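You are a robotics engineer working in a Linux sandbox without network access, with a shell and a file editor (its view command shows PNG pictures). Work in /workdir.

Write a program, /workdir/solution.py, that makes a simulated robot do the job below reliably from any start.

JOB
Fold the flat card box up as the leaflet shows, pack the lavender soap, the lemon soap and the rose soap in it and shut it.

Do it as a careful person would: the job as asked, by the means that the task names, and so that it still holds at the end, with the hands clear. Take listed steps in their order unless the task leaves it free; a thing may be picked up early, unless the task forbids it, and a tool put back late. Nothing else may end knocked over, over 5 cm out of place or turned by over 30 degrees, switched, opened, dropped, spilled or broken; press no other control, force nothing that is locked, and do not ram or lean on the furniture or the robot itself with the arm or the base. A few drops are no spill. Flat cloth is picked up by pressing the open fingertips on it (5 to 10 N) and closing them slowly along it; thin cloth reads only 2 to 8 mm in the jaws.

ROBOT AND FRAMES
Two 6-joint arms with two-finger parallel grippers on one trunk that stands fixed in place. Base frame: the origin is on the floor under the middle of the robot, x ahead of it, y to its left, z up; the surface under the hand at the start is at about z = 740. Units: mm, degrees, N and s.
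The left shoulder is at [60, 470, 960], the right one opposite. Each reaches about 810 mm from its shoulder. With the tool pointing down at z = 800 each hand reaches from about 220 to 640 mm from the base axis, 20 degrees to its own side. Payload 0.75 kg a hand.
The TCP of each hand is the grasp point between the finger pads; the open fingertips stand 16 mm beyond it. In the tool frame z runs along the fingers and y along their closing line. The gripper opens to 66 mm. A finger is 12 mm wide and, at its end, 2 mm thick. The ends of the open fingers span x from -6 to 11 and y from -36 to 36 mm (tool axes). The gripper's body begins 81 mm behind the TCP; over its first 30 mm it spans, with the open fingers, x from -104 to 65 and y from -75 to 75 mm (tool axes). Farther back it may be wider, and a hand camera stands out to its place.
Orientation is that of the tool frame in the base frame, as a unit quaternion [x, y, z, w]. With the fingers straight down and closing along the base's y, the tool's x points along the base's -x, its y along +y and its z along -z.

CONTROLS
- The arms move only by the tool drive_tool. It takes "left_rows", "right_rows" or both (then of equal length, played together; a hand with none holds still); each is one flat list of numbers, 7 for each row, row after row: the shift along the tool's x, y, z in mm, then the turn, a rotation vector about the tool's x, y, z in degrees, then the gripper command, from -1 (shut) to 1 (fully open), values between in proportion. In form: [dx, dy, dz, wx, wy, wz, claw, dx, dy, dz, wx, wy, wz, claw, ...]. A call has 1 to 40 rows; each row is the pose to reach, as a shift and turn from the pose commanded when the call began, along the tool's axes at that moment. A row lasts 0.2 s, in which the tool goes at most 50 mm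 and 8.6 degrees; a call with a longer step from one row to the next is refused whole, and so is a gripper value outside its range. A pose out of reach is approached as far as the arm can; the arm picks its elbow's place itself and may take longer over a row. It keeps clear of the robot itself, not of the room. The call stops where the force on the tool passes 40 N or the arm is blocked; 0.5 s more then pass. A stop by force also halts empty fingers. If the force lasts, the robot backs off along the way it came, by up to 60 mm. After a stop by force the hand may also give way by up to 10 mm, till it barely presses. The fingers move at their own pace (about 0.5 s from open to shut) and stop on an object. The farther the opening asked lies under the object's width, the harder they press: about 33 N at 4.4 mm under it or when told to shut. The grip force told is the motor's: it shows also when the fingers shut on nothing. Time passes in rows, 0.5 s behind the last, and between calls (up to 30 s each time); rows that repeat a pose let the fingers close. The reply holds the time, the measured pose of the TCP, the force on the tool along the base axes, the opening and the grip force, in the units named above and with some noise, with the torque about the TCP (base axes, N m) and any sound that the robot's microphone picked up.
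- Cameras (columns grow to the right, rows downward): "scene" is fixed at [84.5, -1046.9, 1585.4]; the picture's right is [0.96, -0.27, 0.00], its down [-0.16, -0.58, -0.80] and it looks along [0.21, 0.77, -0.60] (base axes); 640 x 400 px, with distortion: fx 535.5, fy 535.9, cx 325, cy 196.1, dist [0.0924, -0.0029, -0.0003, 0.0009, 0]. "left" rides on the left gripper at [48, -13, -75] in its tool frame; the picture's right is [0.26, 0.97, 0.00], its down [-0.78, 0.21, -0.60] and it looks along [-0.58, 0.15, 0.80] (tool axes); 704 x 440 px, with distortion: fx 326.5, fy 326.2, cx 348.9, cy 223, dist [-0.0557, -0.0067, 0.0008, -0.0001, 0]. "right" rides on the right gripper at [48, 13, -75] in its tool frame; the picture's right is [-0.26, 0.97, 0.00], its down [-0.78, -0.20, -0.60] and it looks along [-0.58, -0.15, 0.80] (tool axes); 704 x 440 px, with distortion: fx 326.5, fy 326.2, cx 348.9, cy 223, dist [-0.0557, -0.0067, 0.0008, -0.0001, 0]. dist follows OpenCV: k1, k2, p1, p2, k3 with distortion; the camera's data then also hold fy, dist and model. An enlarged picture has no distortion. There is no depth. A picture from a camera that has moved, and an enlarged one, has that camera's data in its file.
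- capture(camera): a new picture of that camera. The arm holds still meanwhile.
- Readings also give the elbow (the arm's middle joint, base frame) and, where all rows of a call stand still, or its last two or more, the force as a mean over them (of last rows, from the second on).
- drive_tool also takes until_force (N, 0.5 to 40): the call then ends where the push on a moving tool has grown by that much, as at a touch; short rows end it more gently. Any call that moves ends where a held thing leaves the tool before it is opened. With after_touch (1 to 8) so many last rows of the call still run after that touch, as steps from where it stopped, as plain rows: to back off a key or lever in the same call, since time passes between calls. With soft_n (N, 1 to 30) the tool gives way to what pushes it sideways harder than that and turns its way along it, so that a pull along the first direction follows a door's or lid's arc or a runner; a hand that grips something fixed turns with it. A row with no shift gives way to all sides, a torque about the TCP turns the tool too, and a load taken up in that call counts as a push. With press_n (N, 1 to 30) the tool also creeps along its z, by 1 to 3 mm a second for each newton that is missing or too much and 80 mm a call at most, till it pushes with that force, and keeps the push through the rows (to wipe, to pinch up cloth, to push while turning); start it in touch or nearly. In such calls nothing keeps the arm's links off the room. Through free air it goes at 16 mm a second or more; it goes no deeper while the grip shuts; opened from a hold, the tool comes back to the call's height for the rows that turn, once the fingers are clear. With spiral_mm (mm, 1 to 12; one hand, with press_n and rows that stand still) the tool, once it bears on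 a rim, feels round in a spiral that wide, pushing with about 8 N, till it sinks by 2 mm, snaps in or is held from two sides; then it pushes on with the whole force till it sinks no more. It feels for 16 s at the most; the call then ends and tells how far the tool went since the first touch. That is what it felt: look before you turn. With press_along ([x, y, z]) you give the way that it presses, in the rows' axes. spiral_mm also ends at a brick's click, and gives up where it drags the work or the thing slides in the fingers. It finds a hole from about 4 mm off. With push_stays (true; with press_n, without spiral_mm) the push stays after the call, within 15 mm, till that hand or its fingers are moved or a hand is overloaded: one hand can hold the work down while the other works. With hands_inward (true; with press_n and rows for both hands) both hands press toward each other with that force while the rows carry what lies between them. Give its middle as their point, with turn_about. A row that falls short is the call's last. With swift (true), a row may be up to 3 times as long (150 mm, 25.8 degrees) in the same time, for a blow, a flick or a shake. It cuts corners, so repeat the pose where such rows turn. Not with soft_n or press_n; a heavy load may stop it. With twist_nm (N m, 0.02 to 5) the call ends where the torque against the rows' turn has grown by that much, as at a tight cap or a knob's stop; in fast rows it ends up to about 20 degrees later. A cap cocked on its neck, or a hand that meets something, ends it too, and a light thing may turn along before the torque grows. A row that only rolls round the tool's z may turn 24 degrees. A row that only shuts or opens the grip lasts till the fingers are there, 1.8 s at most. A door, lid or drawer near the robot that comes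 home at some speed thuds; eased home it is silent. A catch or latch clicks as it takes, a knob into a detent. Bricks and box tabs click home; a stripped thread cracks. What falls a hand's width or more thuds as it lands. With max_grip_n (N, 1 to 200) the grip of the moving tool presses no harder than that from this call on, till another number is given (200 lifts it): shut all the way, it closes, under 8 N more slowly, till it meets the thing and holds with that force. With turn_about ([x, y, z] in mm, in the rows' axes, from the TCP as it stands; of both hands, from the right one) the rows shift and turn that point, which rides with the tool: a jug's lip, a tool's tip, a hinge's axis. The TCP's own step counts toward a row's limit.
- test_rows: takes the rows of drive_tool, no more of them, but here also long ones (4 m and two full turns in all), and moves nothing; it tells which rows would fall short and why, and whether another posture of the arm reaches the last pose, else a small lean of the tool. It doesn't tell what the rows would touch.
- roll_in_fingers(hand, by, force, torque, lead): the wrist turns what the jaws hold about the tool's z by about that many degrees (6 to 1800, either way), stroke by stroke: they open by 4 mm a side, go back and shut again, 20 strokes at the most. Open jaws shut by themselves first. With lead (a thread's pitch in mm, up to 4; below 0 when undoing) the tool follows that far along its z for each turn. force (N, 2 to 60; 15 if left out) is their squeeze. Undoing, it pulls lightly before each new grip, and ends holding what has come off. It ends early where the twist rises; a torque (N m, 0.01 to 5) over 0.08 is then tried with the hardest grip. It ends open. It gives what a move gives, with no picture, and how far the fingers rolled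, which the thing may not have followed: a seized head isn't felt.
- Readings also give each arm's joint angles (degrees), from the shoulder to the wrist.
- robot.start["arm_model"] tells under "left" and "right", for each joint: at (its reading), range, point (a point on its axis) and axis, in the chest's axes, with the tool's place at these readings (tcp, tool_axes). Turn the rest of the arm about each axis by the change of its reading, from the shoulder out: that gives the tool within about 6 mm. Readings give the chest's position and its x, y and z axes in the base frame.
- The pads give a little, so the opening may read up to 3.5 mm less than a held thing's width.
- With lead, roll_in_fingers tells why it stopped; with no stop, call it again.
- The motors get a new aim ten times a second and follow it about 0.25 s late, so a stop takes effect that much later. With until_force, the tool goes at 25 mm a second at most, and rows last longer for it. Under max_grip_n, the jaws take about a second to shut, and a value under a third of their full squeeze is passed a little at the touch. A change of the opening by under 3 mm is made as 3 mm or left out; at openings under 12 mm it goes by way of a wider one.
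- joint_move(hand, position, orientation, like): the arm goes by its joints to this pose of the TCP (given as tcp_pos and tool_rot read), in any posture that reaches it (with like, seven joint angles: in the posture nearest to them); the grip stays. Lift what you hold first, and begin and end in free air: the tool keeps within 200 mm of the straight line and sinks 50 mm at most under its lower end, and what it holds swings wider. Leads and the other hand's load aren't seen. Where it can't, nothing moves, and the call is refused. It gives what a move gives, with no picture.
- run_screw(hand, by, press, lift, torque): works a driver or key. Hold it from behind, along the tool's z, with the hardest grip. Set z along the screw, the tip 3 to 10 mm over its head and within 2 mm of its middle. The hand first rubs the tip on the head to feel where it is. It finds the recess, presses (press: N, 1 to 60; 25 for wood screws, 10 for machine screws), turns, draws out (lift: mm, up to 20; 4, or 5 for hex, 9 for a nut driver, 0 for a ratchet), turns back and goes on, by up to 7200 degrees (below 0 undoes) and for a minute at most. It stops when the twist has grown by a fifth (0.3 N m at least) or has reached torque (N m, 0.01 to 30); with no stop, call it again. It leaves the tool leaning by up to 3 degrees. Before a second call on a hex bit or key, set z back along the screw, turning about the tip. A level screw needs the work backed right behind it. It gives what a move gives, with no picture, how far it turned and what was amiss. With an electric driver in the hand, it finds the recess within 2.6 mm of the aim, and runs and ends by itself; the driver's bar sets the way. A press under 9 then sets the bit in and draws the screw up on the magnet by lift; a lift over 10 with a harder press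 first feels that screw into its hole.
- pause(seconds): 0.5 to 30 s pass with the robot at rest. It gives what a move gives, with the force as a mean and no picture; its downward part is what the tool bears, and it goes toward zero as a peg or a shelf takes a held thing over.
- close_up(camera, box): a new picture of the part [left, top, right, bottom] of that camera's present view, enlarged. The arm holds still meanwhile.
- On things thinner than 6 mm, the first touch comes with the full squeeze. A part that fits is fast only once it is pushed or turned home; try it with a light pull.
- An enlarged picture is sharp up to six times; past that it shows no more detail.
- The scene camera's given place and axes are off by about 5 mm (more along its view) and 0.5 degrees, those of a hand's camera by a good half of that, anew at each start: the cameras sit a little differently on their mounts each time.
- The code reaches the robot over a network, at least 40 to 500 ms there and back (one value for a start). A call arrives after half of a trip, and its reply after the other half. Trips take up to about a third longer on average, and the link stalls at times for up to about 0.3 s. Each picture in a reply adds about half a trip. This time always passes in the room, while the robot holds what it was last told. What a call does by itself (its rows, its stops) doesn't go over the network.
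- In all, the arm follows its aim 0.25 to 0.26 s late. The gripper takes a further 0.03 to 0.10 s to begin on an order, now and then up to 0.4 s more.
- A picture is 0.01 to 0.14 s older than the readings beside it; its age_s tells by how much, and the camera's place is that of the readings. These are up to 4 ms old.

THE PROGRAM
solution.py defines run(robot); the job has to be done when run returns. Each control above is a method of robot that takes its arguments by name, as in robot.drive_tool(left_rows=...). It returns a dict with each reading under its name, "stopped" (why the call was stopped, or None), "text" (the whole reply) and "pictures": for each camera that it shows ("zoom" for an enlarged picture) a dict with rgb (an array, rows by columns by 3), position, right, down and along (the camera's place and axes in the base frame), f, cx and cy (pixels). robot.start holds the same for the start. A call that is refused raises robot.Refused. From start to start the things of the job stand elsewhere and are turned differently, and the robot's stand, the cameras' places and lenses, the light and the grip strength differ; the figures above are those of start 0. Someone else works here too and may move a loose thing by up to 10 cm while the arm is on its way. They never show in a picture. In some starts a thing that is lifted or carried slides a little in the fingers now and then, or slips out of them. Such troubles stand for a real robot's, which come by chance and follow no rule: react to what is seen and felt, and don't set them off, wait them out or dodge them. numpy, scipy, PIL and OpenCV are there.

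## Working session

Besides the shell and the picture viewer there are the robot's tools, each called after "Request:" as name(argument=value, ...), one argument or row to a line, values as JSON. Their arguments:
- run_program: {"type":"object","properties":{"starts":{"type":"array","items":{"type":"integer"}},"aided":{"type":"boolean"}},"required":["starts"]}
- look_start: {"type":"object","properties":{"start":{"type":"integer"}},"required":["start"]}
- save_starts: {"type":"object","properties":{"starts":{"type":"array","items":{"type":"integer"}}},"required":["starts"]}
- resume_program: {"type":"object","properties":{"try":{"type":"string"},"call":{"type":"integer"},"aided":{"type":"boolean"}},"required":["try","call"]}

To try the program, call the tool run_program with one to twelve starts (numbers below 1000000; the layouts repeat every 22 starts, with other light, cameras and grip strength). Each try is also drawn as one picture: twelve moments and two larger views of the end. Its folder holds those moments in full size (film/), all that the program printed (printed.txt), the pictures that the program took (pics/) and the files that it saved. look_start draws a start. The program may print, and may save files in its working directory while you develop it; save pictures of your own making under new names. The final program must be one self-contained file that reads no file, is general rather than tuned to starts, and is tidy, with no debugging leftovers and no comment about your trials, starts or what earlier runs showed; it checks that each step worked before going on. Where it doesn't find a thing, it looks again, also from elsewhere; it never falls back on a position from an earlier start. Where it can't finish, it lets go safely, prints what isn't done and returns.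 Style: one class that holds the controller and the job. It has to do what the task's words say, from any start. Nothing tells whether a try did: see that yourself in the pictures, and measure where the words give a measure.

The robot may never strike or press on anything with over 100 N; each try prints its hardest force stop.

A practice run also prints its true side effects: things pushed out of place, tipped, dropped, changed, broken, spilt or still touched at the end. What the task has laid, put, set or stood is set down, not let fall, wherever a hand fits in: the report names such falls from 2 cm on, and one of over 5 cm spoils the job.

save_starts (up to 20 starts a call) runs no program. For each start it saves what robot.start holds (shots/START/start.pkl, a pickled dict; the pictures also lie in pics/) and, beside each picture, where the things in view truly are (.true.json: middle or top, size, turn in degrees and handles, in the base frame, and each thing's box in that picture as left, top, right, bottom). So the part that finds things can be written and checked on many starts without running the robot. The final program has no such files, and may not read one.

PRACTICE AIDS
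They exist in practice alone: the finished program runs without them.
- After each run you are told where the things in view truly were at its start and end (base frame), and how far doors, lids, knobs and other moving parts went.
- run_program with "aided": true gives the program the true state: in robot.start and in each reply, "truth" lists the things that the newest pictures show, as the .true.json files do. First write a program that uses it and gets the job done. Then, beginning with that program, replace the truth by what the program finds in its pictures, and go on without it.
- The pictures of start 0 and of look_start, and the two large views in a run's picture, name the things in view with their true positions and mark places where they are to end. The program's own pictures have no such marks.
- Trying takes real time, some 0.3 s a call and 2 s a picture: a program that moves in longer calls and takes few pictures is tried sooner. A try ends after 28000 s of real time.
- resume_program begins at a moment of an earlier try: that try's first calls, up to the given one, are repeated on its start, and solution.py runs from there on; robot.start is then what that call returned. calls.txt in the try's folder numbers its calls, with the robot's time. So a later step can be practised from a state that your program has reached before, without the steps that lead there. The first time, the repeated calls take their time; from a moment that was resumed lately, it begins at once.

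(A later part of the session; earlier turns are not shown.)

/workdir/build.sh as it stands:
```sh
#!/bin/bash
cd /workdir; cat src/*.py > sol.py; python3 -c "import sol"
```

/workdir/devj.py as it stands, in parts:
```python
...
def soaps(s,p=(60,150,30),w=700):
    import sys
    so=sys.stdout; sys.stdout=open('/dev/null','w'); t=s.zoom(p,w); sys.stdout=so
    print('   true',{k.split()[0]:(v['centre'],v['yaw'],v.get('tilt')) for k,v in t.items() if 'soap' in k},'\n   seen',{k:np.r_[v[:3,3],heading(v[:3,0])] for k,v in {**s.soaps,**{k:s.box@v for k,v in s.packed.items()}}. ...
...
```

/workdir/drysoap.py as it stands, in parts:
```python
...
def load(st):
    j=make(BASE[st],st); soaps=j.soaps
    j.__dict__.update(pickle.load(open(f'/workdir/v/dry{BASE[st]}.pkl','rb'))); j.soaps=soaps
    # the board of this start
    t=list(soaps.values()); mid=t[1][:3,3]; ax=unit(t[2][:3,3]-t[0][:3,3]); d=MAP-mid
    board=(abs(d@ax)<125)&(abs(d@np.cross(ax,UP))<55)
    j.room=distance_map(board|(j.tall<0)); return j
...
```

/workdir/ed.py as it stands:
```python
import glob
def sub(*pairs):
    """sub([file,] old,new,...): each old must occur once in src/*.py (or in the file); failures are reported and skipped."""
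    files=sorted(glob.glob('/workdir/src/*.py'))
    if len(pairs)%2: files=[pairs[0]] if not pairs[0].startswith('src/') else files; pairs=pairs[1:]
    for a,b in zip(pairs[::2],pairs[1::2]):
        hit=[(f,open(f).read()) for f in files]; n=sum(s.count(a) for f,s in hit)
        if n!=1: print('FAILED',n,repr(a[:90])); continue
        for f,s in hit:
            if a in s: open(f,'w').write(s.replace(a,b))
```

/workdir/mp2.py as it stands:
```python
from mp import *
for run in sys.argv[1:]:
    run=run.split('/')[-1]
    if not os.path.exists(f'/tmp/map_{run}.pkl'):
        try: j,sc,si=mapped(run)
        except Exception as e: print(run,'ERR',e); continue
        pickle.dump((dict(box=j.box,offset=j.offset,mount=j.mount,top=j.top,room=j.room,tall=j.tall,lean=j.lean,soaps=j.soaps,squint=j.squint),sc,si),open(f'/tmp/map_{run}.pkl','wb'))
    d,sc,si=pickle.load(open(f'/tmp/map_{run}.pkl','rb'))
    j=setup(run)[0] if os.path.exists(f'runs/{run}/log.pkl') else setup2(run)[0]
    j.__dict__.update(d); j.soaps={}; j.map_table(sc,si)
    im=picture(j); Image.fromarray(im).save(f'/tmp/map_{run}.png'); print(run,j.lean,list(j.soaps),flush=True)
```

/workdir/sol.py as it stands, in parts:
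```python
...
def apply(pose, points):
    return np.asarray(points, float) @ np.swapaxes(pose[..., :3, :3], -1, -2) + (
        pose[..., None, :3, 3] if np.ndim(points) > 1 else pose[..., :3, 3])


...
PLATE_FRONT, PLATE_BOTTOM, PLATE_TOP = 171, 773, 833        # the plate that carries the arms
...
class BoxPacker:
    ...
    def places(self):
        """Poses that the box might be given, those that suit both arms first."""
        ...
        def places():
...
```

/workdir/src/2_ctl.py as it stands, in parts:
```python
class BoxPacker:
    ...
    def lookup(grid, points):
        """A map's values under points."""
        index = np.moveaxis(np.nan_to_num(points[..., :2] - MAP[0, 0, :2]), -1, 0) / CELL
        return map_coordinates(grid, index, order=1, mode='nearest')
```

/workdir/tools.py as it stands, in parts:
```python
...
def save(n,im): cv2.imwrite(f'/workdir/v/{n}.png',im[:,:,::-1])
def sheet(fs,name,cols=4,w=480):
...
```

View /workdir/v/s.png

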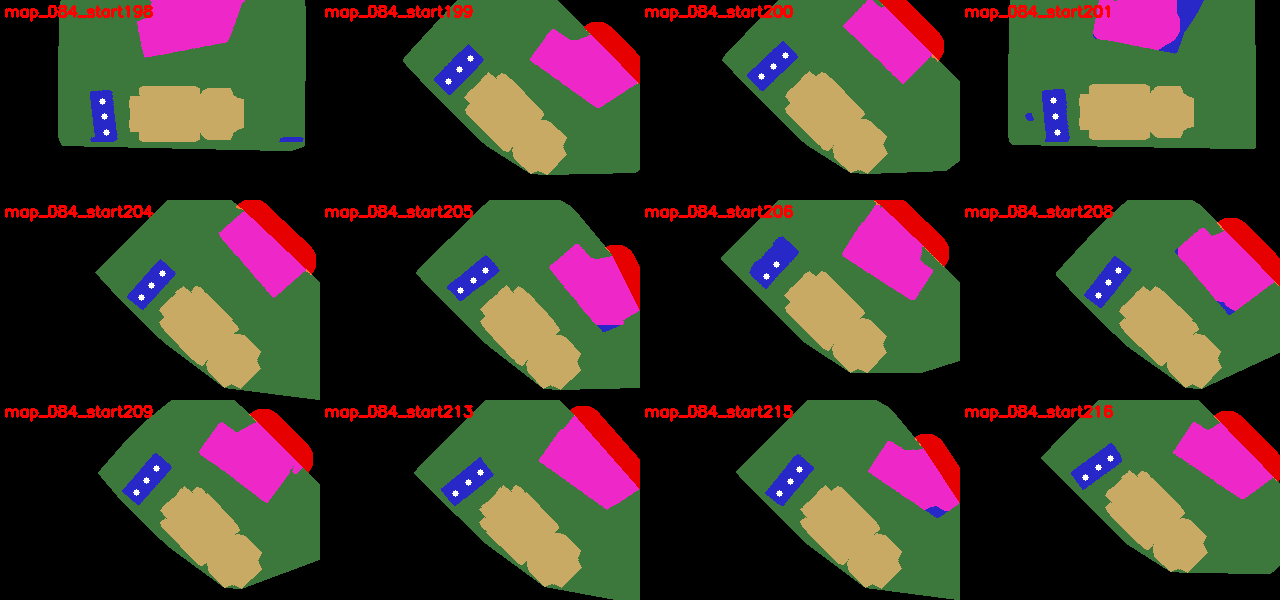

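View /workdir/v/t.png

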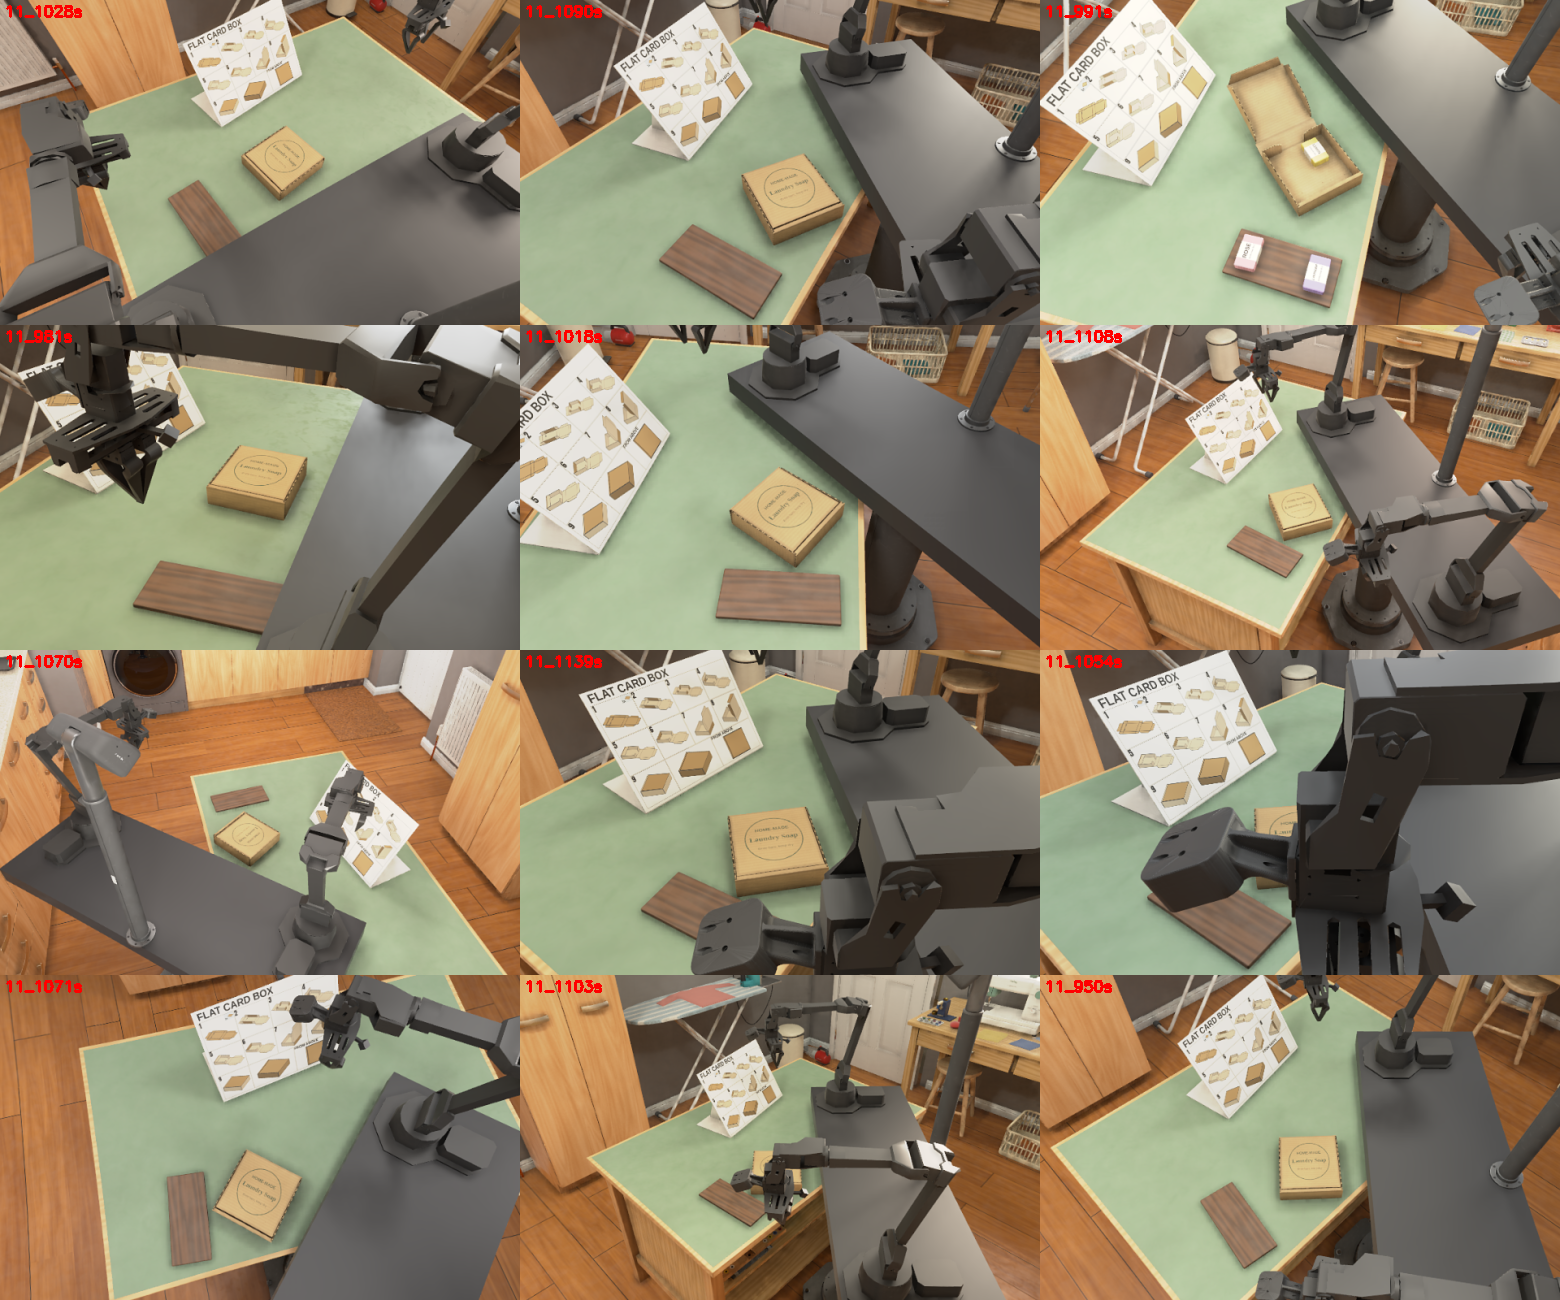

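```bash
cd /workdir && export OMP_NUM_THREADS=1 OPENBLAS_NUM_THREADS=1 && (python3 mp2.py runs/083_start* runs/079_start* runs/070_start* > /tmp/a.txt 2>&1 &) ; python3 - <<'EOF'
import glob,tools
fs=sorted(glob.glob('runs/084_start206/pics/*.png'))
print([f.split('/')[-1][:-4] for f in fs][-45:])
fs2=sorted(glob.glob('runs/084_start205/pics/*.png'))
print([f.split('/')[-1][:-4] for f in fs2][16:])
tools.sheet(fs[-32:-8],'s',6,300)
EOF
python3 - <<'EOF'
for r in ('205','206','213'):
    L=[l.split() for l in open(f'/workdir/runs/084_start{r}/calls.txt')]
    t=[float(l[1]) for l in L]
    print(r,[(L[i][0],t[i],round(t[i]-t[i-1])) for i in range(1,len(t)) if t[i]-t[i-1]>12])
EOF
```

```text
['163_right', '178_left', '185_left', '193_left', '214_left', '221_left', '248_right', '264_right', '273_left', '277_right', '289_right', '297_left', '302_right', '313_right', '320_right', '325_scene', '327_right', '329_right', '331_right', '334_left', '336_left', '338_left', '340_left', '342_left', '344_left', '347_right', '350_scene', '352_right', '354_right', '356_right', '359_left', '361_left', '363_left', '365_left', '367_left', '377_left', '379_left', '381_left', '390_left', '393_left', '400_left', '402_left', '411_left', '416_right', '443_right']
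['037_left', '039_left', '042_left', '065_right', '090_right', '100_right', '107_left', '130_left', '140_right', '148_right', '160_right', '166_right', '181_right', '187_right', '202_right', '207_left', '210_left', '232_left', '239_left', '267_left', '271_right', '287_right', '298_right', '307_left', '311_right', '322_right', '330_right', '334_left', '336_left', '338_left', '348_left', '350_left', '353_right', '355_right', '365_right', '367_right', '369_right', '378_right', '386_left', '390_right', '417_right']
205 [('35', 81.5, 13), ('70', 183.4, 14)]
206 []
213 [('70', 172.2, 18)]
```

View /workdir/v/s.png

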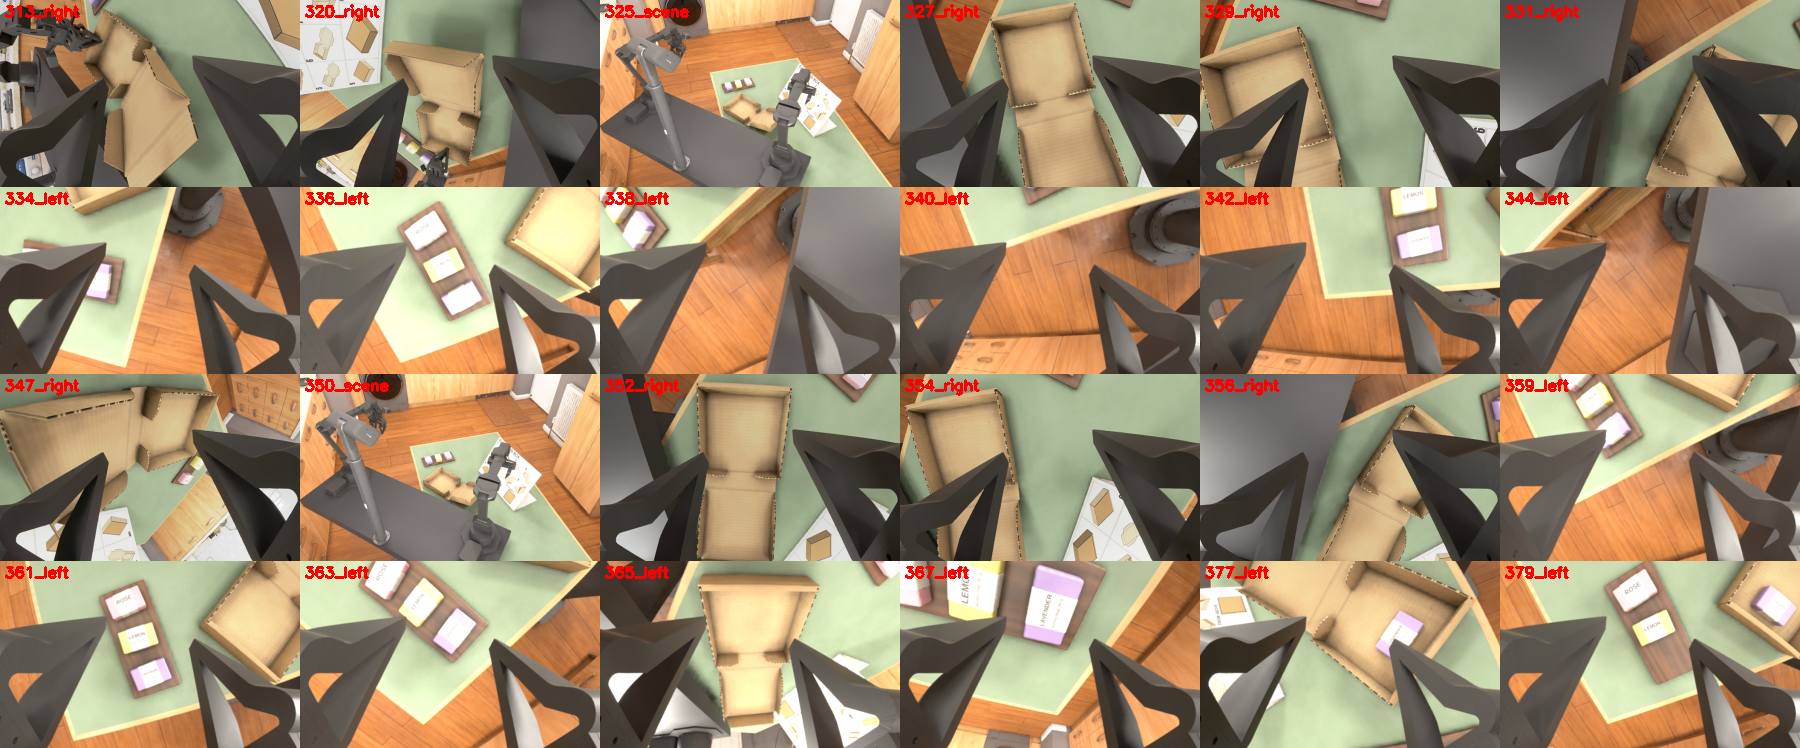

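```bash
cd /workdir && cat > /tmp/e4.py <<'EOF'
from ed import sub
sub("""Looks for a soap where it was last seen, then where the scene camera shows it, then all round.""",
"""Looks for a soap where it was last seen, where the scene camera shows it, by the others, and all round.""",
"""            yield from apply(self.box, [(x, y, 30) for y in (0, 200, 360) for x in (0, 170, -170)])

        for place in places():
            if place[0] < PLATE_FRONT:
                continue
""","""            yield from [top[:3, 3] for top in self.soaps.values()]
            yield from apply(self.box, [(x, y, 30) for y in (0, 200, 360) for x in (0, 170, -170)])

        for place in places():
            if place[0] < PLATE_FRONT or self.lookup(self.top, place[None])[0] < -60:
                continue
""")
EOF
python3 /tmp/e4.py; ./build.sh; cat src/2_ctl.py | sed -n 46,198p; cat /tmp/a.txt
```

```text
        for step in (ry(q[..., 1]), shift(*UPPER_ARM) @ ry(q[..., 2]), shift(0, 0, FOREARM) @ rz(s * q[..., 3]),
                     ry(q[..., 4]), rz(s * q[..., 5]), shift(0, 0, WRIST)):
            frames.append(frames[-1] @ step)
        return frames

    def fk(self, hand, q):
        return self.links(hand, q)[-1]

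    @staticmethod
    def ik(hand, pose):
        """Joint angles with the elbow up and the wrist bent down; NaN where out of reach."""
        s, upper = SIGN[hand], np.linalg.norm(UPPER_ARM)
        wrist = pose[..., :3, 3] - pose[..., :3, 2] * WRIST - SHOULDER[hand]
        cos = ((wrist ** 2).sum(-1) - upper ** 2 - FOREARM ** 2) / (2 * upper * FOREARM)
        bend = np.arccos(np.where(abs(cos) <= 1, cos, np.nan))
        crank = np.arctan2(UPPER_ARM[0], UPPER_ARM[2])
        q2 = np.degrees(np.arctan2(np.hypot(wrist[..., 0], wrist[..., 1]), wrist[..., 2]) - crank
                        - np.arctan2(FOREARM * np.sin(bend), upper + FOREARM * np.cos(bend)))
        q3 = np.degrees(bend + crank)
        w = ry(-q2 - q3) @ rz(-heading(wrist)) @ pose
        return np.stack([s * heading(wrist), q2, q3, s * heading(w[..., :2, 2]),
                         np.degrees(np.arccos(np.clip(w[..., 2, 2], -1, 1))),
                         s * heading(w[..., 2, :2] * [-1, 1])], -1)

    def yielding(self, hand, q, force):
        """How far the soft joints give under a force that the fingertips exert."""
        frames, s = self.links(hand, q), SIGN[hand]
        axes = np.stack([k * f[..., :3, i] for f, i, k in zip(frames, (2, 1, 1, 2, 1, 2), (s, 1, 1, s, 1, s))], -2)
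        arms = apply(frames[-1], TIP)[..., None, :] - np.stack([f[..., :3, 3] for f in frames[:6]], -2)
        return (np.cross(axes, arms) * np.asarray(force)[..., None, :]).sum(-1) / 1000 / JOINT_STIFFNESS

    @staticmethod
    def sag(q):
        return np.array([0, -.43 - np.sin(np.radians(q[1] + 11.2)), -.55, 0, 0, 0])

    def tool(self, hand):
        """Where the tool truly is."""
        return self.fk(hand, self.joints[hand] + self.offset[hand])

    def wanted(self, hand):
        return self.aim[hand] + self.offset[hand]

    # ------------------------------------------------------------------ driving the arms

    def read(self, reply):
        self.reply = reply
        self.clicks += reply.get('heard', '').count('click')
        for hand in HANDS:
            coarse = np.delete(np.array(reply[hand + '_joint angles'], float), 2)
            pose = shift(*reply[hand + '_tcp_pos'])
            pose[:3, :3] = Rotation.from_quat(reply[hand + '_tool_rot']).as_matrix()
            fine = self.ik(hand, pose)
            self.joints[hand] = fine if abs(fine - coarse).max() < 1 else coarse

    def settle(self, hand, q):
        """Commands true joint angles outright, so that the commanded pose is known again."""
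        q = q - self.offset[hand]
        pose = self.fk(hand, q + self.sag(q))
        self.read(self.robot.joint_move(hand=hand, position=list(pose[:3, 3]), like=list(np.insert(q, 2, 0)),
                                        orientation=list(Rotation.from_matrix(pose[:3, :3]).as_quat())))
        self.commanded[hand], self.aim[hand], self.force[hand] = pose, q, np.zeros(3)
        self.slip[hand] = np.clip((q - self.joints[hand]) / JOINT_FRICTION, -1, 1)
        self.unsure.discard(hand)

    def move(self, paths, speed=60., turn=30., **options):
        """Moves each hand in straight lines through its waypoints, all hands in step."""
        now = {h: Way(self.fk(h, self.wanted(h)), self.gap[h], self.force[h]) for h in paths}
        rows = []
        for k in range(max(map(len, paths.values()))):
            goal = {h: path[min(k, len(path) - 1)] for h, path in paths.items()}
            steps = 1
            for h in paths:
                d = to_vector(inv(now[h].pose) @ goal[h].pose)
                steps = max(steps, 5 * np.linalg.norm(d[:3]) / speed, 5 * np.linalg.norm(d[3:]) / turn,
                            abs(goal[h].gap - now[h].gap) / 20,
                            np.linalg.norm(np.subtract(goal[h].force, now[h].force)) / 2.5)
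            for t in np.linspace(0, 1, int(np.ceil(steps - .01)) + 1)[1:]:
                rows.append({h: (self.ik(h, blend(now[h].pose, goal[h].pose, t)),
                                 now[h].gap + t * (goal[h].gap - now[h].gap),
                                 now[h].force + t * np.subtract(goal[h].force, now[h].force)) for h in paths})
            now = goal
        self.play(rows, **options)

    def play(self, rows, **options):
        """Drives through rows of (true joint angles, opening, force), making up for sag, friction and give."""
        hands = list(rows[0])
        if not all(((q > JOINT_MIN) & (q < JOINT_MAX)).all() for row in rows for q, _, _ in row.values()):
            raise Trouble('a move is out of reach')
        goals = []
        for row in rows:
            goals.append({})
            for h, (true, self.gap[h], self.force[h]) in row.items():
                q = true - self.offset[h]
                self.slip[h] = np.clip(self.slip[h] + (q - self.aim[h]) / .08, -1, 1)
                self.aim[h] = q
                goals[-1][h] = self.fk(h, q + self.sag(q) + JOINT_FRICTION * self.slip[h]
                                       + self.yielding(h, true, self.force[h])), self.gap[h]
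        while goals:
            goals = self.drive(goals, options)

    def drive(self, goals, options):
        """Sends as many rows of (commanded pose, opening) as one call takes, and returns the others."""
        hands, last, rows = list(goals[0]), self.commanded, []
        for goal in goals:
            d = np.array([to_vector(inv(last[h]) @ goal[h][0]) for h in hands])
            parts = int(max(np.linalg.norm(d[:, :3], axis=1).max() / 48, np.linalg.norm(d[:, 3:], axis=1).max() / 8.3))
            rows += [{h: (blend(last[h], goal[h][0], t), goal[h][1]) for h in hands}
                     for t in np.linspace(0, 1, parts + 2)[1:]]
            last = {h: goal[h][0] for h in hands}
        flat = {h + '_rows': [round(float(v), 4) for row in rows[:40] for v in (
            *to_vector(inv(self.commanded[h]) @ row[h][0]), np.clip(2 * row[h][1] / OPEN - 1, -1, 1))] for h in hands}
        self.read(self.robot.drive_tool(**flat, **options))
        why = self.reply['stopped'] or next((v for k, v in self.reply.items() if 'out of reach' in k), None)
        if not why:
            self.commanded.update({h: rows[:40][-1][h][0] for h in hands})
            return rows[40:]
        self.commanded.update({h: self.fk(h, self.joints[h] + .7 * self.sag(self.joints[h])) for h in hands})
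        self.unsure.update(hands)
        if slipped := re.search(r'row (\d+).*left the tool', why):
            return rows[int(slipped[1]):] or rows[-1:]
        for h in hands:
            self.aim[h], self.force[h] = self.joints[h], np.zeros(3)
        raise Trouble(why)

    # ------------------------------------------------------------------ keeping clear

    def panel_frames(self, box=None, **angles):
        """Each panel's frame: its hinge's frame, turned with the panel."""
        angles = {**self.angles, **angles}
        frames = {'floor': (self.box if box is None else box) @ HINGE['floor']}
        for name in NAMES[1:]:
            frames[name] = frames[PANELS[name].parent] @ LINK[name] @ ry(-angles[name])
        return frames

    def spheres(self, hand, q, gap):
        """Centres and radii of spheres that fill an arm: fingers, palm, then the links."""
        frames = self.links(hand, q)
        own = np.vstack([FINGERS, PALM, CUFF])
        spread = np.zeros((len(own), 3))
        spread[:len(FINGERS), 1] = np.sign(FINGERS[:, 1]) / 2
        centres = apply(frames[-1], own[:, :3] + spread * np.asarray(gap)[..., None, None])
        return np.concatenate([centres, apply(frames[2], SLEEVE[:, :3]), apply(frames[1], ARM[:, :3])], -2), RADII

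    def off_robot(self, hand, q):
        """How far an arm keeps from the robot's plate and its own shoulder, truly and as the robot reckons."""
        centres, radii = self.spheres(hand, np.array([q, q - self.offset[hand]]), OPEN)
        ahead = centres[..., 0] - PLATE_FRONT
        above = np.maximum(centres[..., 2] - PLATE_TOP, PLATE_BOTTOM - centres[..., 2])
        plate = np.hypot(np.maximum(ahead, 0), np.maximum(above, 0)) + np.minimum(np.maximum(ahead, above), 0)
        plate[1] -= 4
        shoulder = np.linalg.norm(centres - np.clip(centres, SHOULDER[hand] - 130 * UP, SHOULDER[hand]), axis=-1) - 90
        return (np.minimum(plate, shoulder) - radii).min((0, -1))

083_start179 [ 0.5 -0.1  0. ] ['lavender', 'rose', 'lemon']
```

```bash
cd /workdir && sed -n 230,325p src/2_ctl.py; cat src/8_shut.py
```

```text
    def apart(self, hand, q, gap):
        """How far an arm keeps from the other one, truly and as the robot reckons."""
        other = OTHER[hand]
        true = self.between(self.spheres(hand, q, gap)[0], self.spheres(other, self.wanted(other), self.gap[other])[0])
        reckoned = self.between(self.spheres(hand, q - self.offset[hand], OPEN)[0],
                                self.spheres(other, self.ik(other, self.commanded[other]), OPEN)[0], links_only=True)
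        return np.fmin(true, reckoned + 6)

    @staticmethod
    def ease(q):
        """How far joint angles keep from their limits and from awkward postures, scaled to compare with mm."""
        low, high = np.array([-104, -90, 26, -140, 14, -172]), np.array([104, 68, 172, 140, 122, 172])
        return np.nan_to_num((np.minimum(q - low, high - q) * [2, 4, 1.5, 1, 1.2, 2]).min(-1), nan=-99)

    def travel(self, hand, way):
        """Takes a free hand to a waypoint by a path in joint space that touches nothing."""
        if hand in self.unsure:
            with suppress(self.robot.Refused):
                self.settle(hand, self.wanted(hand))
        panels, start, goal = self.panel_frames(), self.wanted(hand), self.ik(hand, way.pose)

        def room(q, gap):
            return np.minimum(self.clearance(hand, q, gap, panels), self.apart(hand, q, gap))

        if self.gap[hand] != way.gap and room(start, way.gap) < min(12, room(start, self.gap[hand]) - 1):
            gap = self.gap[hand]
        else:
            gap = way.gap
        ends = room(np.array([start, goal]), gap) - 3
        nodes = [start, goal, self.ik(hand, self.park_pose(hand))]
        for q, rise in product((start, goal), (50, 110, 200)):
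            nodes.append(self.ik(hand, shift(0, 0, rise) @ self.fk(hand, q)))
        nodes = np.array(nodes)
        nodes = np.vstack([nodes, nodes[self.random.integers(len(nodes), size=120)]
                           + self.random.normal(size=(120, 6)) * [15, 15, 15, 15, 15, 50]])
        usable = (self.ease(nodes) > 0) & (room(nodes, gap) > 20)
        usable[:2] = True
        nodes = nodes[usable]

        def free(a, b):
            q = np.linspace(nodes[a], nodes[b], int(abs(nodes[a] - nodes[b]).max() / 2) + 3)
            middles = self.fk(hand, q)[:, :3, 3]
            needed = np.min([end + np.linalg.norm(middles - self.fk(hand, nodes[i])[:3, 3], axis=1) / 8
                             for i, end in enumerate(ends)], axis=0)
            return (room(q, gap) > np.minimum(needed, 20)).all()

        def length(a, b):
            return np.linalg.norm((nodes[a] - nodes[b]) * [2, 2, 1.5, 1, 1, 1]) + 10

        queue, seen = [(0., 0., [0])], set()
        while queue:
            _, cost, path = heapq.heappop(queue)
            if path[-1] in seen or len(path) > 1 and not free(*path[-2:]):
                continue
            if path[-1] == 1:
                break
            seen.add(path[-1])
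            for n in set(range(len(nodes))) - seen:
                more = cost + length(path[-1], n)
                heapq.heappush(queue, (more + length(n, 1), more, path + [n]))
        else:
            raise NoPath(f'the {hand} hand finds no free path')
        rows = []
        for a, b in zip(nodes[path], nodes[path[1:]]):
            poses = self.fk(hand, np.linspace(a, b, 11))
            d = np.array([to_vector(step) for step in inv(poses[:-1]) @ poses[1:]])
            steps = max(np.linalg.norm(d[:, :3], axis=1).max() / 4.2, np.linalg.norm(d[:, 3:], axis=1).max() / .75)
            rows += [*np.linspace(a, b, int(steps) + 2)[1:], b]
        self.play([{hand: (q, gap, np.zeros(3))} for q in rows] + [{hand: (goal, way.gap, np.zeros(3))}])

    @staticmethod
    def park_pose(hand):
        return shift(340, -440 * SIGN[hand], 1060) @ pointing(10 * SIGN[hand], 0, 0)

    def park(self, *hands):
        """Takes hands out of the way, the higher one first; a free hand that bars the path goes too."""
        def leave(hand):
            if abs(self.wanted(hand) - self.ik(hand, self.park_pose(hand))).max() > 1:
                self.travel(hand, Way(self.park_pose(hand), self.gap[hand]))

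        for hand in sorted(hands, key=lambda hand: -self.tool(hand)[2, 3]):
            try:
                leave(hand)
            except NoPath:
                if OTHER[hand] in self.holding:
                    raise
                leave(OTHER[hand])
                leave(hand)

    @staticmethod
    def lookup(grid, points):
        """A map's values under points."""
        index = np.moveaxis(np.nan_to_num(points[..., :2] - MAP[0, 0, :2]), -1, 0) / CELL
        return map_coordinates(grid, index, order=1, mode='nearest')


    # ------------------------------------------------------------------ shutting the lid

    def tuck_path(self, hand, box, drop=0.):
        """The best path, with its margin, on which a fingertip pushes the hanging flap in behind the front wall."""
        corners = (135, 105), (104, 80 - drop), (75, 77 - drop), (78, 58), (112, 68), (135, 105)
        paths = np.array([[tip_at([along, y, z], HINGE['front wall'] @ rx(sway) @ pointing(180, lean, flip))
                           for y, z in corners] for lean, sway, along, flip in product(
                               (45, 52, 36), (0, 20, -20, 35, -35), (0, 30, -30), (90, -90))])
        panels = self.panel_frames(box, **{'back wall': 90, 'lid': 77, 'flap': 108})
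        margins = self.postures(hand, box @ paths, 0, np.zeros(3), panels, 10)[2].min(1).clip(max=6)
        return margins.max(), paths[margins.argmax()]

    def lid_plan(self, box, step):
        plan = self.best_plan(box, step)
        if not plan.hand:
            return plan
        return plan._replace(margin=min(plan.margin, 2 * self.tuck_path(OTHER[plan.hand], box)[0]))

    def tuck_flap(self, hand, box, raised, lowered, drop):
        """Pushes the flap in while the other hand lowers the lid; goes deeper as long as the flap lands on the wall."""
        other, forward = OTHER[hand], box[:3, 1]
        raised, lowered = (Way(self.box @ key.pose, 0, box[:3, :3] @ key.force + forward) for key in (raised, lowered))
        for depth in (0, 4, 8):
            path = box @ shift(0, -depth, 0) @ self.tuck_path(hand, box, drop)[1]
            push = -(2 + depth / 4) * forward
            self.travel(hand, Way(path[0], 0))
            self.move({hand: [Way(path[1], 0)]})
            self.move({hand: [Way(path[2], 0, push)]}, speed=20)
            self.move({hand: [Way(path[3], 0, push)], other: [lowered]}, speed=15)
            lag = (self.tool(other) - lowered.pose)[2, 3]
            self.move({hand: [Way(pose, 0) for pose in path[4:]]})
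            if lag < 6:
                return
            self.move({other: [raised]}, speed=20)
            drop = max(drop, 10)
        raise Trouble('the flap does not go in behind the front wall')

    def swing_lid(self):
        """Swings the lid over with one hand, tucks the flap in with the other, and presses the lid home."""
        plan = self.arrange(self.lid_plan, Step(self.lid_options(), LID, LID[:2]))
        held_at, drop = self.box, np.clip(3 * (self.angles['back wall'] + self.angles['lid'] - 163), 0, 17)
        self.perform(plan._replace(keys=plan.keys[:-7]))
        self.tuck_flap(OTHER[plan.hand], held_at, *plan.keys[-8:-6], drop)
        self.follow(plan.hand, plan.keys[-6:])
        self.park(OTHER[plan.hand])
        return plan.hand
```

```bash
cd /workdir && sleep 200; cat /tmp/a.txt | wc -l; sed -n 60,164p src/3_vis.py
```

```text
17
        middle, half, found = np.array(MAP.shape[:2]) // 2, 85, []
        eye = views[0].pose[:3, 3] - self.box[:3, 3] + MAP[tuple(middle)]
        for turn in headings:
            depth = distance_map(~self.footprint(shift(*MAP[tuple(middle)]) @ rz(turn), eye))
            depth = depth[middle[0] - half:middle[0] + half + 1, middle[1] - half:middle[1] + half + 1]
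            pattern = np.where(abs(depth) < 35, np.sign(depth), .1 * (depth > 0))
            score = cv2.filter2D(seen, -1, pattern, borderType=cv2.BORDER_CONSTANT) / abs(pattern).sum()
            best = np.unravel_index((score * near).argmax(), score.shape)
            found.append((score[best], turn, *MAP[best][:2]))
        score, turn, x, y = max(found)
        return shift(x, y, self.box[2, 3]) @ rz(turn), score

    def rim(self, frames, points=RIM_POINT, chosen=slice(None)):
        """Points given in the frames of the rim's panels, in the base frame."""
        return apply(np.array(list(frames.values()))[RIM_PANEL[chosen]], points[:, None])[:, 0]

    def silhouette(self, view, frames):
        """The rim's samples on the card's silhouette: numbers, points, pixels and outward normals."""
        def pixels(points):
            return self.project(view.lens, view.pose, self.rim(frames, points))

        middle, face = pixels(RIM_POINT), np.array([0, 0, CARD / 2])
        normals = unit((pixels(RIM_POINT + RIM_ALONG) - middle)[:, ::-1] * [1, -1])
        normals *= np.sign(((pixels(RIM_POINT + RIM_OUT) - middle) * normals).sum(1))[:, None]
        points = RIM_POINT + face * np.sign(((pixels(RIM_POINT + face) - middle) * normals).sum(1))[:, None]
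        covered = np.zeros(view.warmth.shape, np.uint8)
        for name, frame in frames.items():
            corners = self.project(view.lens, view.pose, apply(frame, np.vstack([LOCAL[name] + face,
                                                                                 LOCAL[name] - face])))
            cv2.fillConvexPoly(covered, cv2.convexHull(np.round(corners).astype(np.int32)), 1)
        places = pixels(points)
        free = sum(self.sample(covered, places + step * normals) for step in (3, 6)) == 0
        chosen = np.flatnonzero(free & (places > 0).all(1) & (places < covered.shape[::-1]).all(1))
        return chosen, points[chosen], places[chosen], normals[chosen]

    def borders(self, view, frames, reach):
        """Pairs the silhouette's samples with borders of card and table within reach."""
        chosen, points, places, normals = self.silhouette(view, frames)
        steps = np.arange(-reach - 4, reach + 4.1, .5)
        lines = places[:, None] + normals[:, None] * steps[:, None]
        warmth = self.sample(view.warmth, lines)
        drop = (warmth[:, 6:-10] - warmth[:, 10:-6]) * (
            self.sample(view.card, lines[:, :-16]) * self.sample(view.table, lines[:, 16:]) > .5)
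        best, row = drop[:, 1:-1].argmax(1) + 1, np.arange(len(drop))
        before, peak, after = (drop[row, best + k] for k in (-1, 0, 1))
        offsets = steps[best + 8] + np.clip((before - after) / (4 * (before - 2 * peak + after) - 1e-9), -.25, .25)
        good = peak > .015
        return chosen[good], points[good], (places + normals * offsets[:, None])[good], normals[good]

    def fit_card(self, views, box, leeway, hinges=(), reaches=(24, 14, 8, 4, 3)):
        """Fits the box's pose and the hinges whose angles are given to its silhouette in views.

        leeway says how far the pose may stray in each of its six ways.
        Returns the pose, the angles and the number of samples that agree."""
        guess = np.r_[np.zeros(6), [hinges[name] for name in hinges]]
        spread, x, errors = np.r_[leeway, np.full(len(hinges), 15)], guess, np.zeros(0)

        def frames(x):
            return self.panel_frames(box @ to_pose(x[:6]), **dict(zip(hinges, x[6:])))

        def residuals(x):
            placed = frames(x)
            return np.concatenate([((self.project(v.lens, v.pose, self.rim(placed, points, chosen)) - pixels)
                                    * normals).sum(1) for v, (chosen, points, pixels, normals) in zip(views, pairs)])

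        for reach in reaches:
            pairs = [self.borders(view, frames(x), reach) for view in views]
            soft = max(reach / 6, .5)
            x = least_squares(lambda x: np.r_[np.arcsinh(residuals(x) / soft) * 2, (x - guess) / spread * 3], x,
                              loss='cauchy' if reach < 20 else 'linear', f_scale=3, x_scale=spread, max_nfev=12).x
            errors = residuals(x)
        agreeing = (abs(errors) < 1.2).sum() * (abs(x - guess)[6:] < 25).all()
        return box @ to_pose(x[:6]), dict(zip(hinges, x[6:])), agreeing

    def viewpoints(self, hand, points, near=210, far=330, count=2000):
        """Free postures in which a hand's camera faces points, and the share of them that each sees."""
        middle, uniform, other = points.mean(0), self.random.uniform, OTHER[hand]
        poses = pointing(heading(middle - SHOULDER[hand]) + uniform(-75, 75, count), uniform(0, 55, count),
                         uniform(-170, 170, count))
        cameras = poses @ self.mount[hand]
        gaze = unit(cameras[:, :3, 2] - uniform(0, .3, (count, 1)) * cameras[:, :3, 1])
        poses[:, :3, 3] = (middle + uniform(-30, 30, (count, 3)) - gaze * uniform(near, far, (count, 1))
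                           - cameras[:, :3, 3])
        q = self.ik(hand, poses)
        q = q[(self.ease(q) > 8) & (gaze[:, 2] < -.65)]
        q = q[np.minimum(self.clearance(hand, q, OPEN, self.panel_frames()), self.apart(hand, q, OPEN)) > 35]
        cameras, (lens, size) = self.fk(hand, q) @ self.mount[hand], self.optics[hand]
        pixels = self.project(lens, cameras, points)
        seen = ((pixels > 10) & (pixels < np.subtract(size, 10))).all(-1)
        eyes = cameras[:, None, :3, 3]
        rays = points - eyes
        seen &= (eyes + rays * (PLATE_TOP - eyes[..., 2:]) / rays[..., 2:])[..., 0] > PLATE_FRONT
        seen &= points[:, 0] > PLATE_FRONT
        seen &= (pixels[..., 1] < .62 * size[1]) | (abs(pixels[..., 0] / size[0] - .5) < .1)
        own, radii = self.spheres(hand, q, OPEN)
        for centres, sizes in ((own[:, :len(FINGERS)], radii[:len(FINGERS)] + 3),
                               self.spheres(other, self.wanted(other), self.gap[other])):
            along = np.maximum(unit(rays) @ np.swapaxes(centres - eyes, -1, -2), 0)
            seen &= (((centres - eyes) ** 2).sum(-1)[:, None] - along ** 2 > sizes ** 2).all(-1)
        return q, seen.mean(1)

    def outer_rim(self):
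        """Some points of the card's silhouette as seen from straight above."""
        frames = self.panel_frames()
        points = self.rim(frames)
```

```bash
cd /workdir && while pgrep -f mp2.py >/dev/null; do sleep 5; done; grep -c . /tmp/a.txt; grep ERR /tmp/a.txt; awk '{print $1,$2,$3,$4,$5,NF}' /tmp/a.txt | tr '\n' ';' ; python3 -c "
import tools,glob
tools.sheet(sorted(glob.glob('/tmp/map_083*.png')+glob.glob('/tmp/map_07*.png')),'s',6,280)"
```

```text
36
083_start179 [ 0.5 -0.1 0. 9;083_start181 [ 0.5 -0. 0. 9;083_start182 [ 0.3 -0.3 0. 9;083_start183 [ 0.4 -0.3 0. 9;083_start185 [ 0.3 -0.3 0. 9;083_start186 [ 0.3 -0.4 0. 9;083_start187 [ 0.4 -0.3 0. 9;083_start188 [ 0.4 -0.3 0. 9;083_start191 [ 0.4 -0.2 0. 9;083_start193 [ 0.4 -0.3 0. 7;083_start194 [ 0.4 -0.3 0. 9;083_start196 [ 0.4 -0.2 0. 9;079_start158 [ 0.5 -0.1 0. 9;079_start159 [ 0.5 -0. 0. 8;079_start161 [ 0.3 -0.4 0. 9;079_start163 [ 0.3 -0.3 0. 9;079_start166 [ 0.4 -0.3 0. 9;079_start168 [ 0.5 -0.1 0. 9;079_start169 [ 0.4 -0.3 0. 9;079_start170 [ 0.3 -0.3 0. 9;079_start172 [ 0.4 -0.3 0. 9;079_start173 [ 0.4 -0.2 0. 9;079_start174 [ 0.4 -0.2 0. 9;079_start175 [ 0.5 -0.1 0. 7;070_start132 [0.5 0.1 0. ] 8;070_start133 [ 0.4 -0.3 0. 9;070_start134 [ 0.3 -0.3 0. 9;070_start135 [ 0.5 -0.1 0. 9;070_start138 [ 0.3 -0.3 0. 9;070_start139 [ 0.3 -0.4 0. 9;070_start140 [ 0.4 -0.3 0. 8;070_start142 [ 0.3 -0.4 0. 9;070_start143 [ 0.4 -0.3 0. 9;070_start145 [ 0.3 -0.4 0. 9;070_start146 [ 0.5 -0.1 0. 7;070_start149 [ 0.4 -0.3 0. 9;
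```

View /workdir/v/s.png

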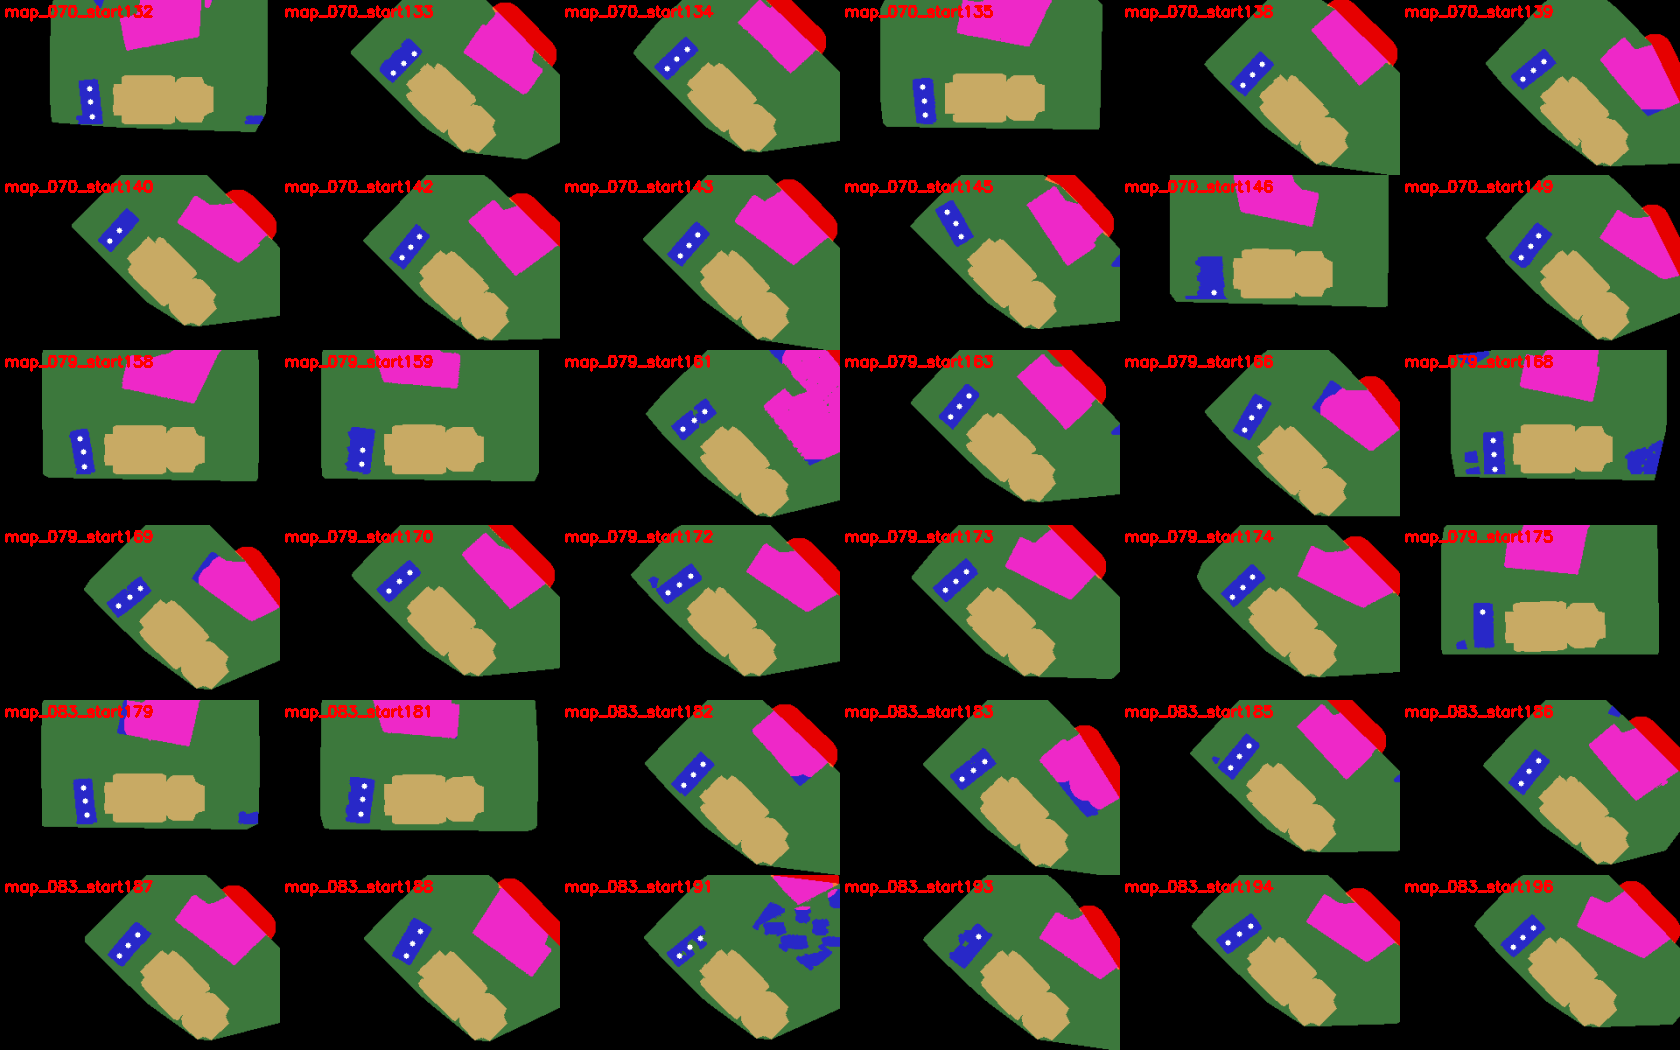

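```bash
cd /workdir && export OMP_NUM_THREADS=1 OPENBLAS_NUM_THREADS=1 && cat > /tmp/v191.py <<'EOF'
import sys; sys.path.insert(0,'/workdir')
from mp import *
ims=[]
for run in sys.argv[1:]:
    d,sc,si=pickle.load(open(f'/tmp/map_{run}.pkl','rb'))
    for k,v in enumerate([sc[1]]+[s[2] for s in si][::3]):
        im=v.rgb.astype(np.uint8).copy(); im2=im.copy(); im2[v.table]=(0,160,0); im2[v.card]=(200,100,0)
        Image.fromarray(np.vstack([im,im2])).save(f'/tmp/v_{run}_{k}.png'); ims.append(f'/tmp/v_{run}_{k}.png')
        r,g,b=np.moveaxis(v.rgb,-1,0); y=(g-b)/(g+b+1)
        print(run,k,np.percentile(y[v.table],[2,10,25,50,75,90]).round(3),np.percentile(g[v.table],[10,50,90]).round())
tools.sheet(ims,'s',6,300)
EOF
python3 /tmp/v191.py 083_start191 083_start183
```

```text
083_start191 0 [0.  0.1 0.1 0.1 0.2 0.2] [180. 192. 240.]
083_start191 1 [0.1 0.1 0.1 0.1 0.1 0.1] [156. 164. 169.]
083_start191 2 [0.1 0.1 0.1 0.1 0.1 0.1] [169. 182. 186.]
083_start191 3 [0.1 0.1 0.1 0.1 0.1 0.1] [174. 201. 208.]
083_start191 4 [0.1 0.1 0.1 0.1 0.1 0.1] [151. 160. 166.]
083_start191 5 [0.1 0.1 0.1 0.1 0.1 0.1] [151. 162. 167.]
083_start183 0 [0.1 0.1 0.1 0.1 0.1 0.1] [182. 203. 210.]
083_start183 1 [0.1 0.1 0.1 0.1 0.1 0.1] [154. 184. 197.]
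083_start183 2 [0.1 0.1 0.1 0.1 0.1 0.1] [170. 200. 212.]
083_start183 3 [0.1 0.1 0.1 0.1 0.1 0.1] [127. 178. 182.]
083_start183 4 [0.1 0.1 0.1 0.1 0.1 0.1] [143. 176. 189.]
083_start183 5 [0.1 0.1 0.1 0.1 0.1 0.1] [177. 192. 199.]
```

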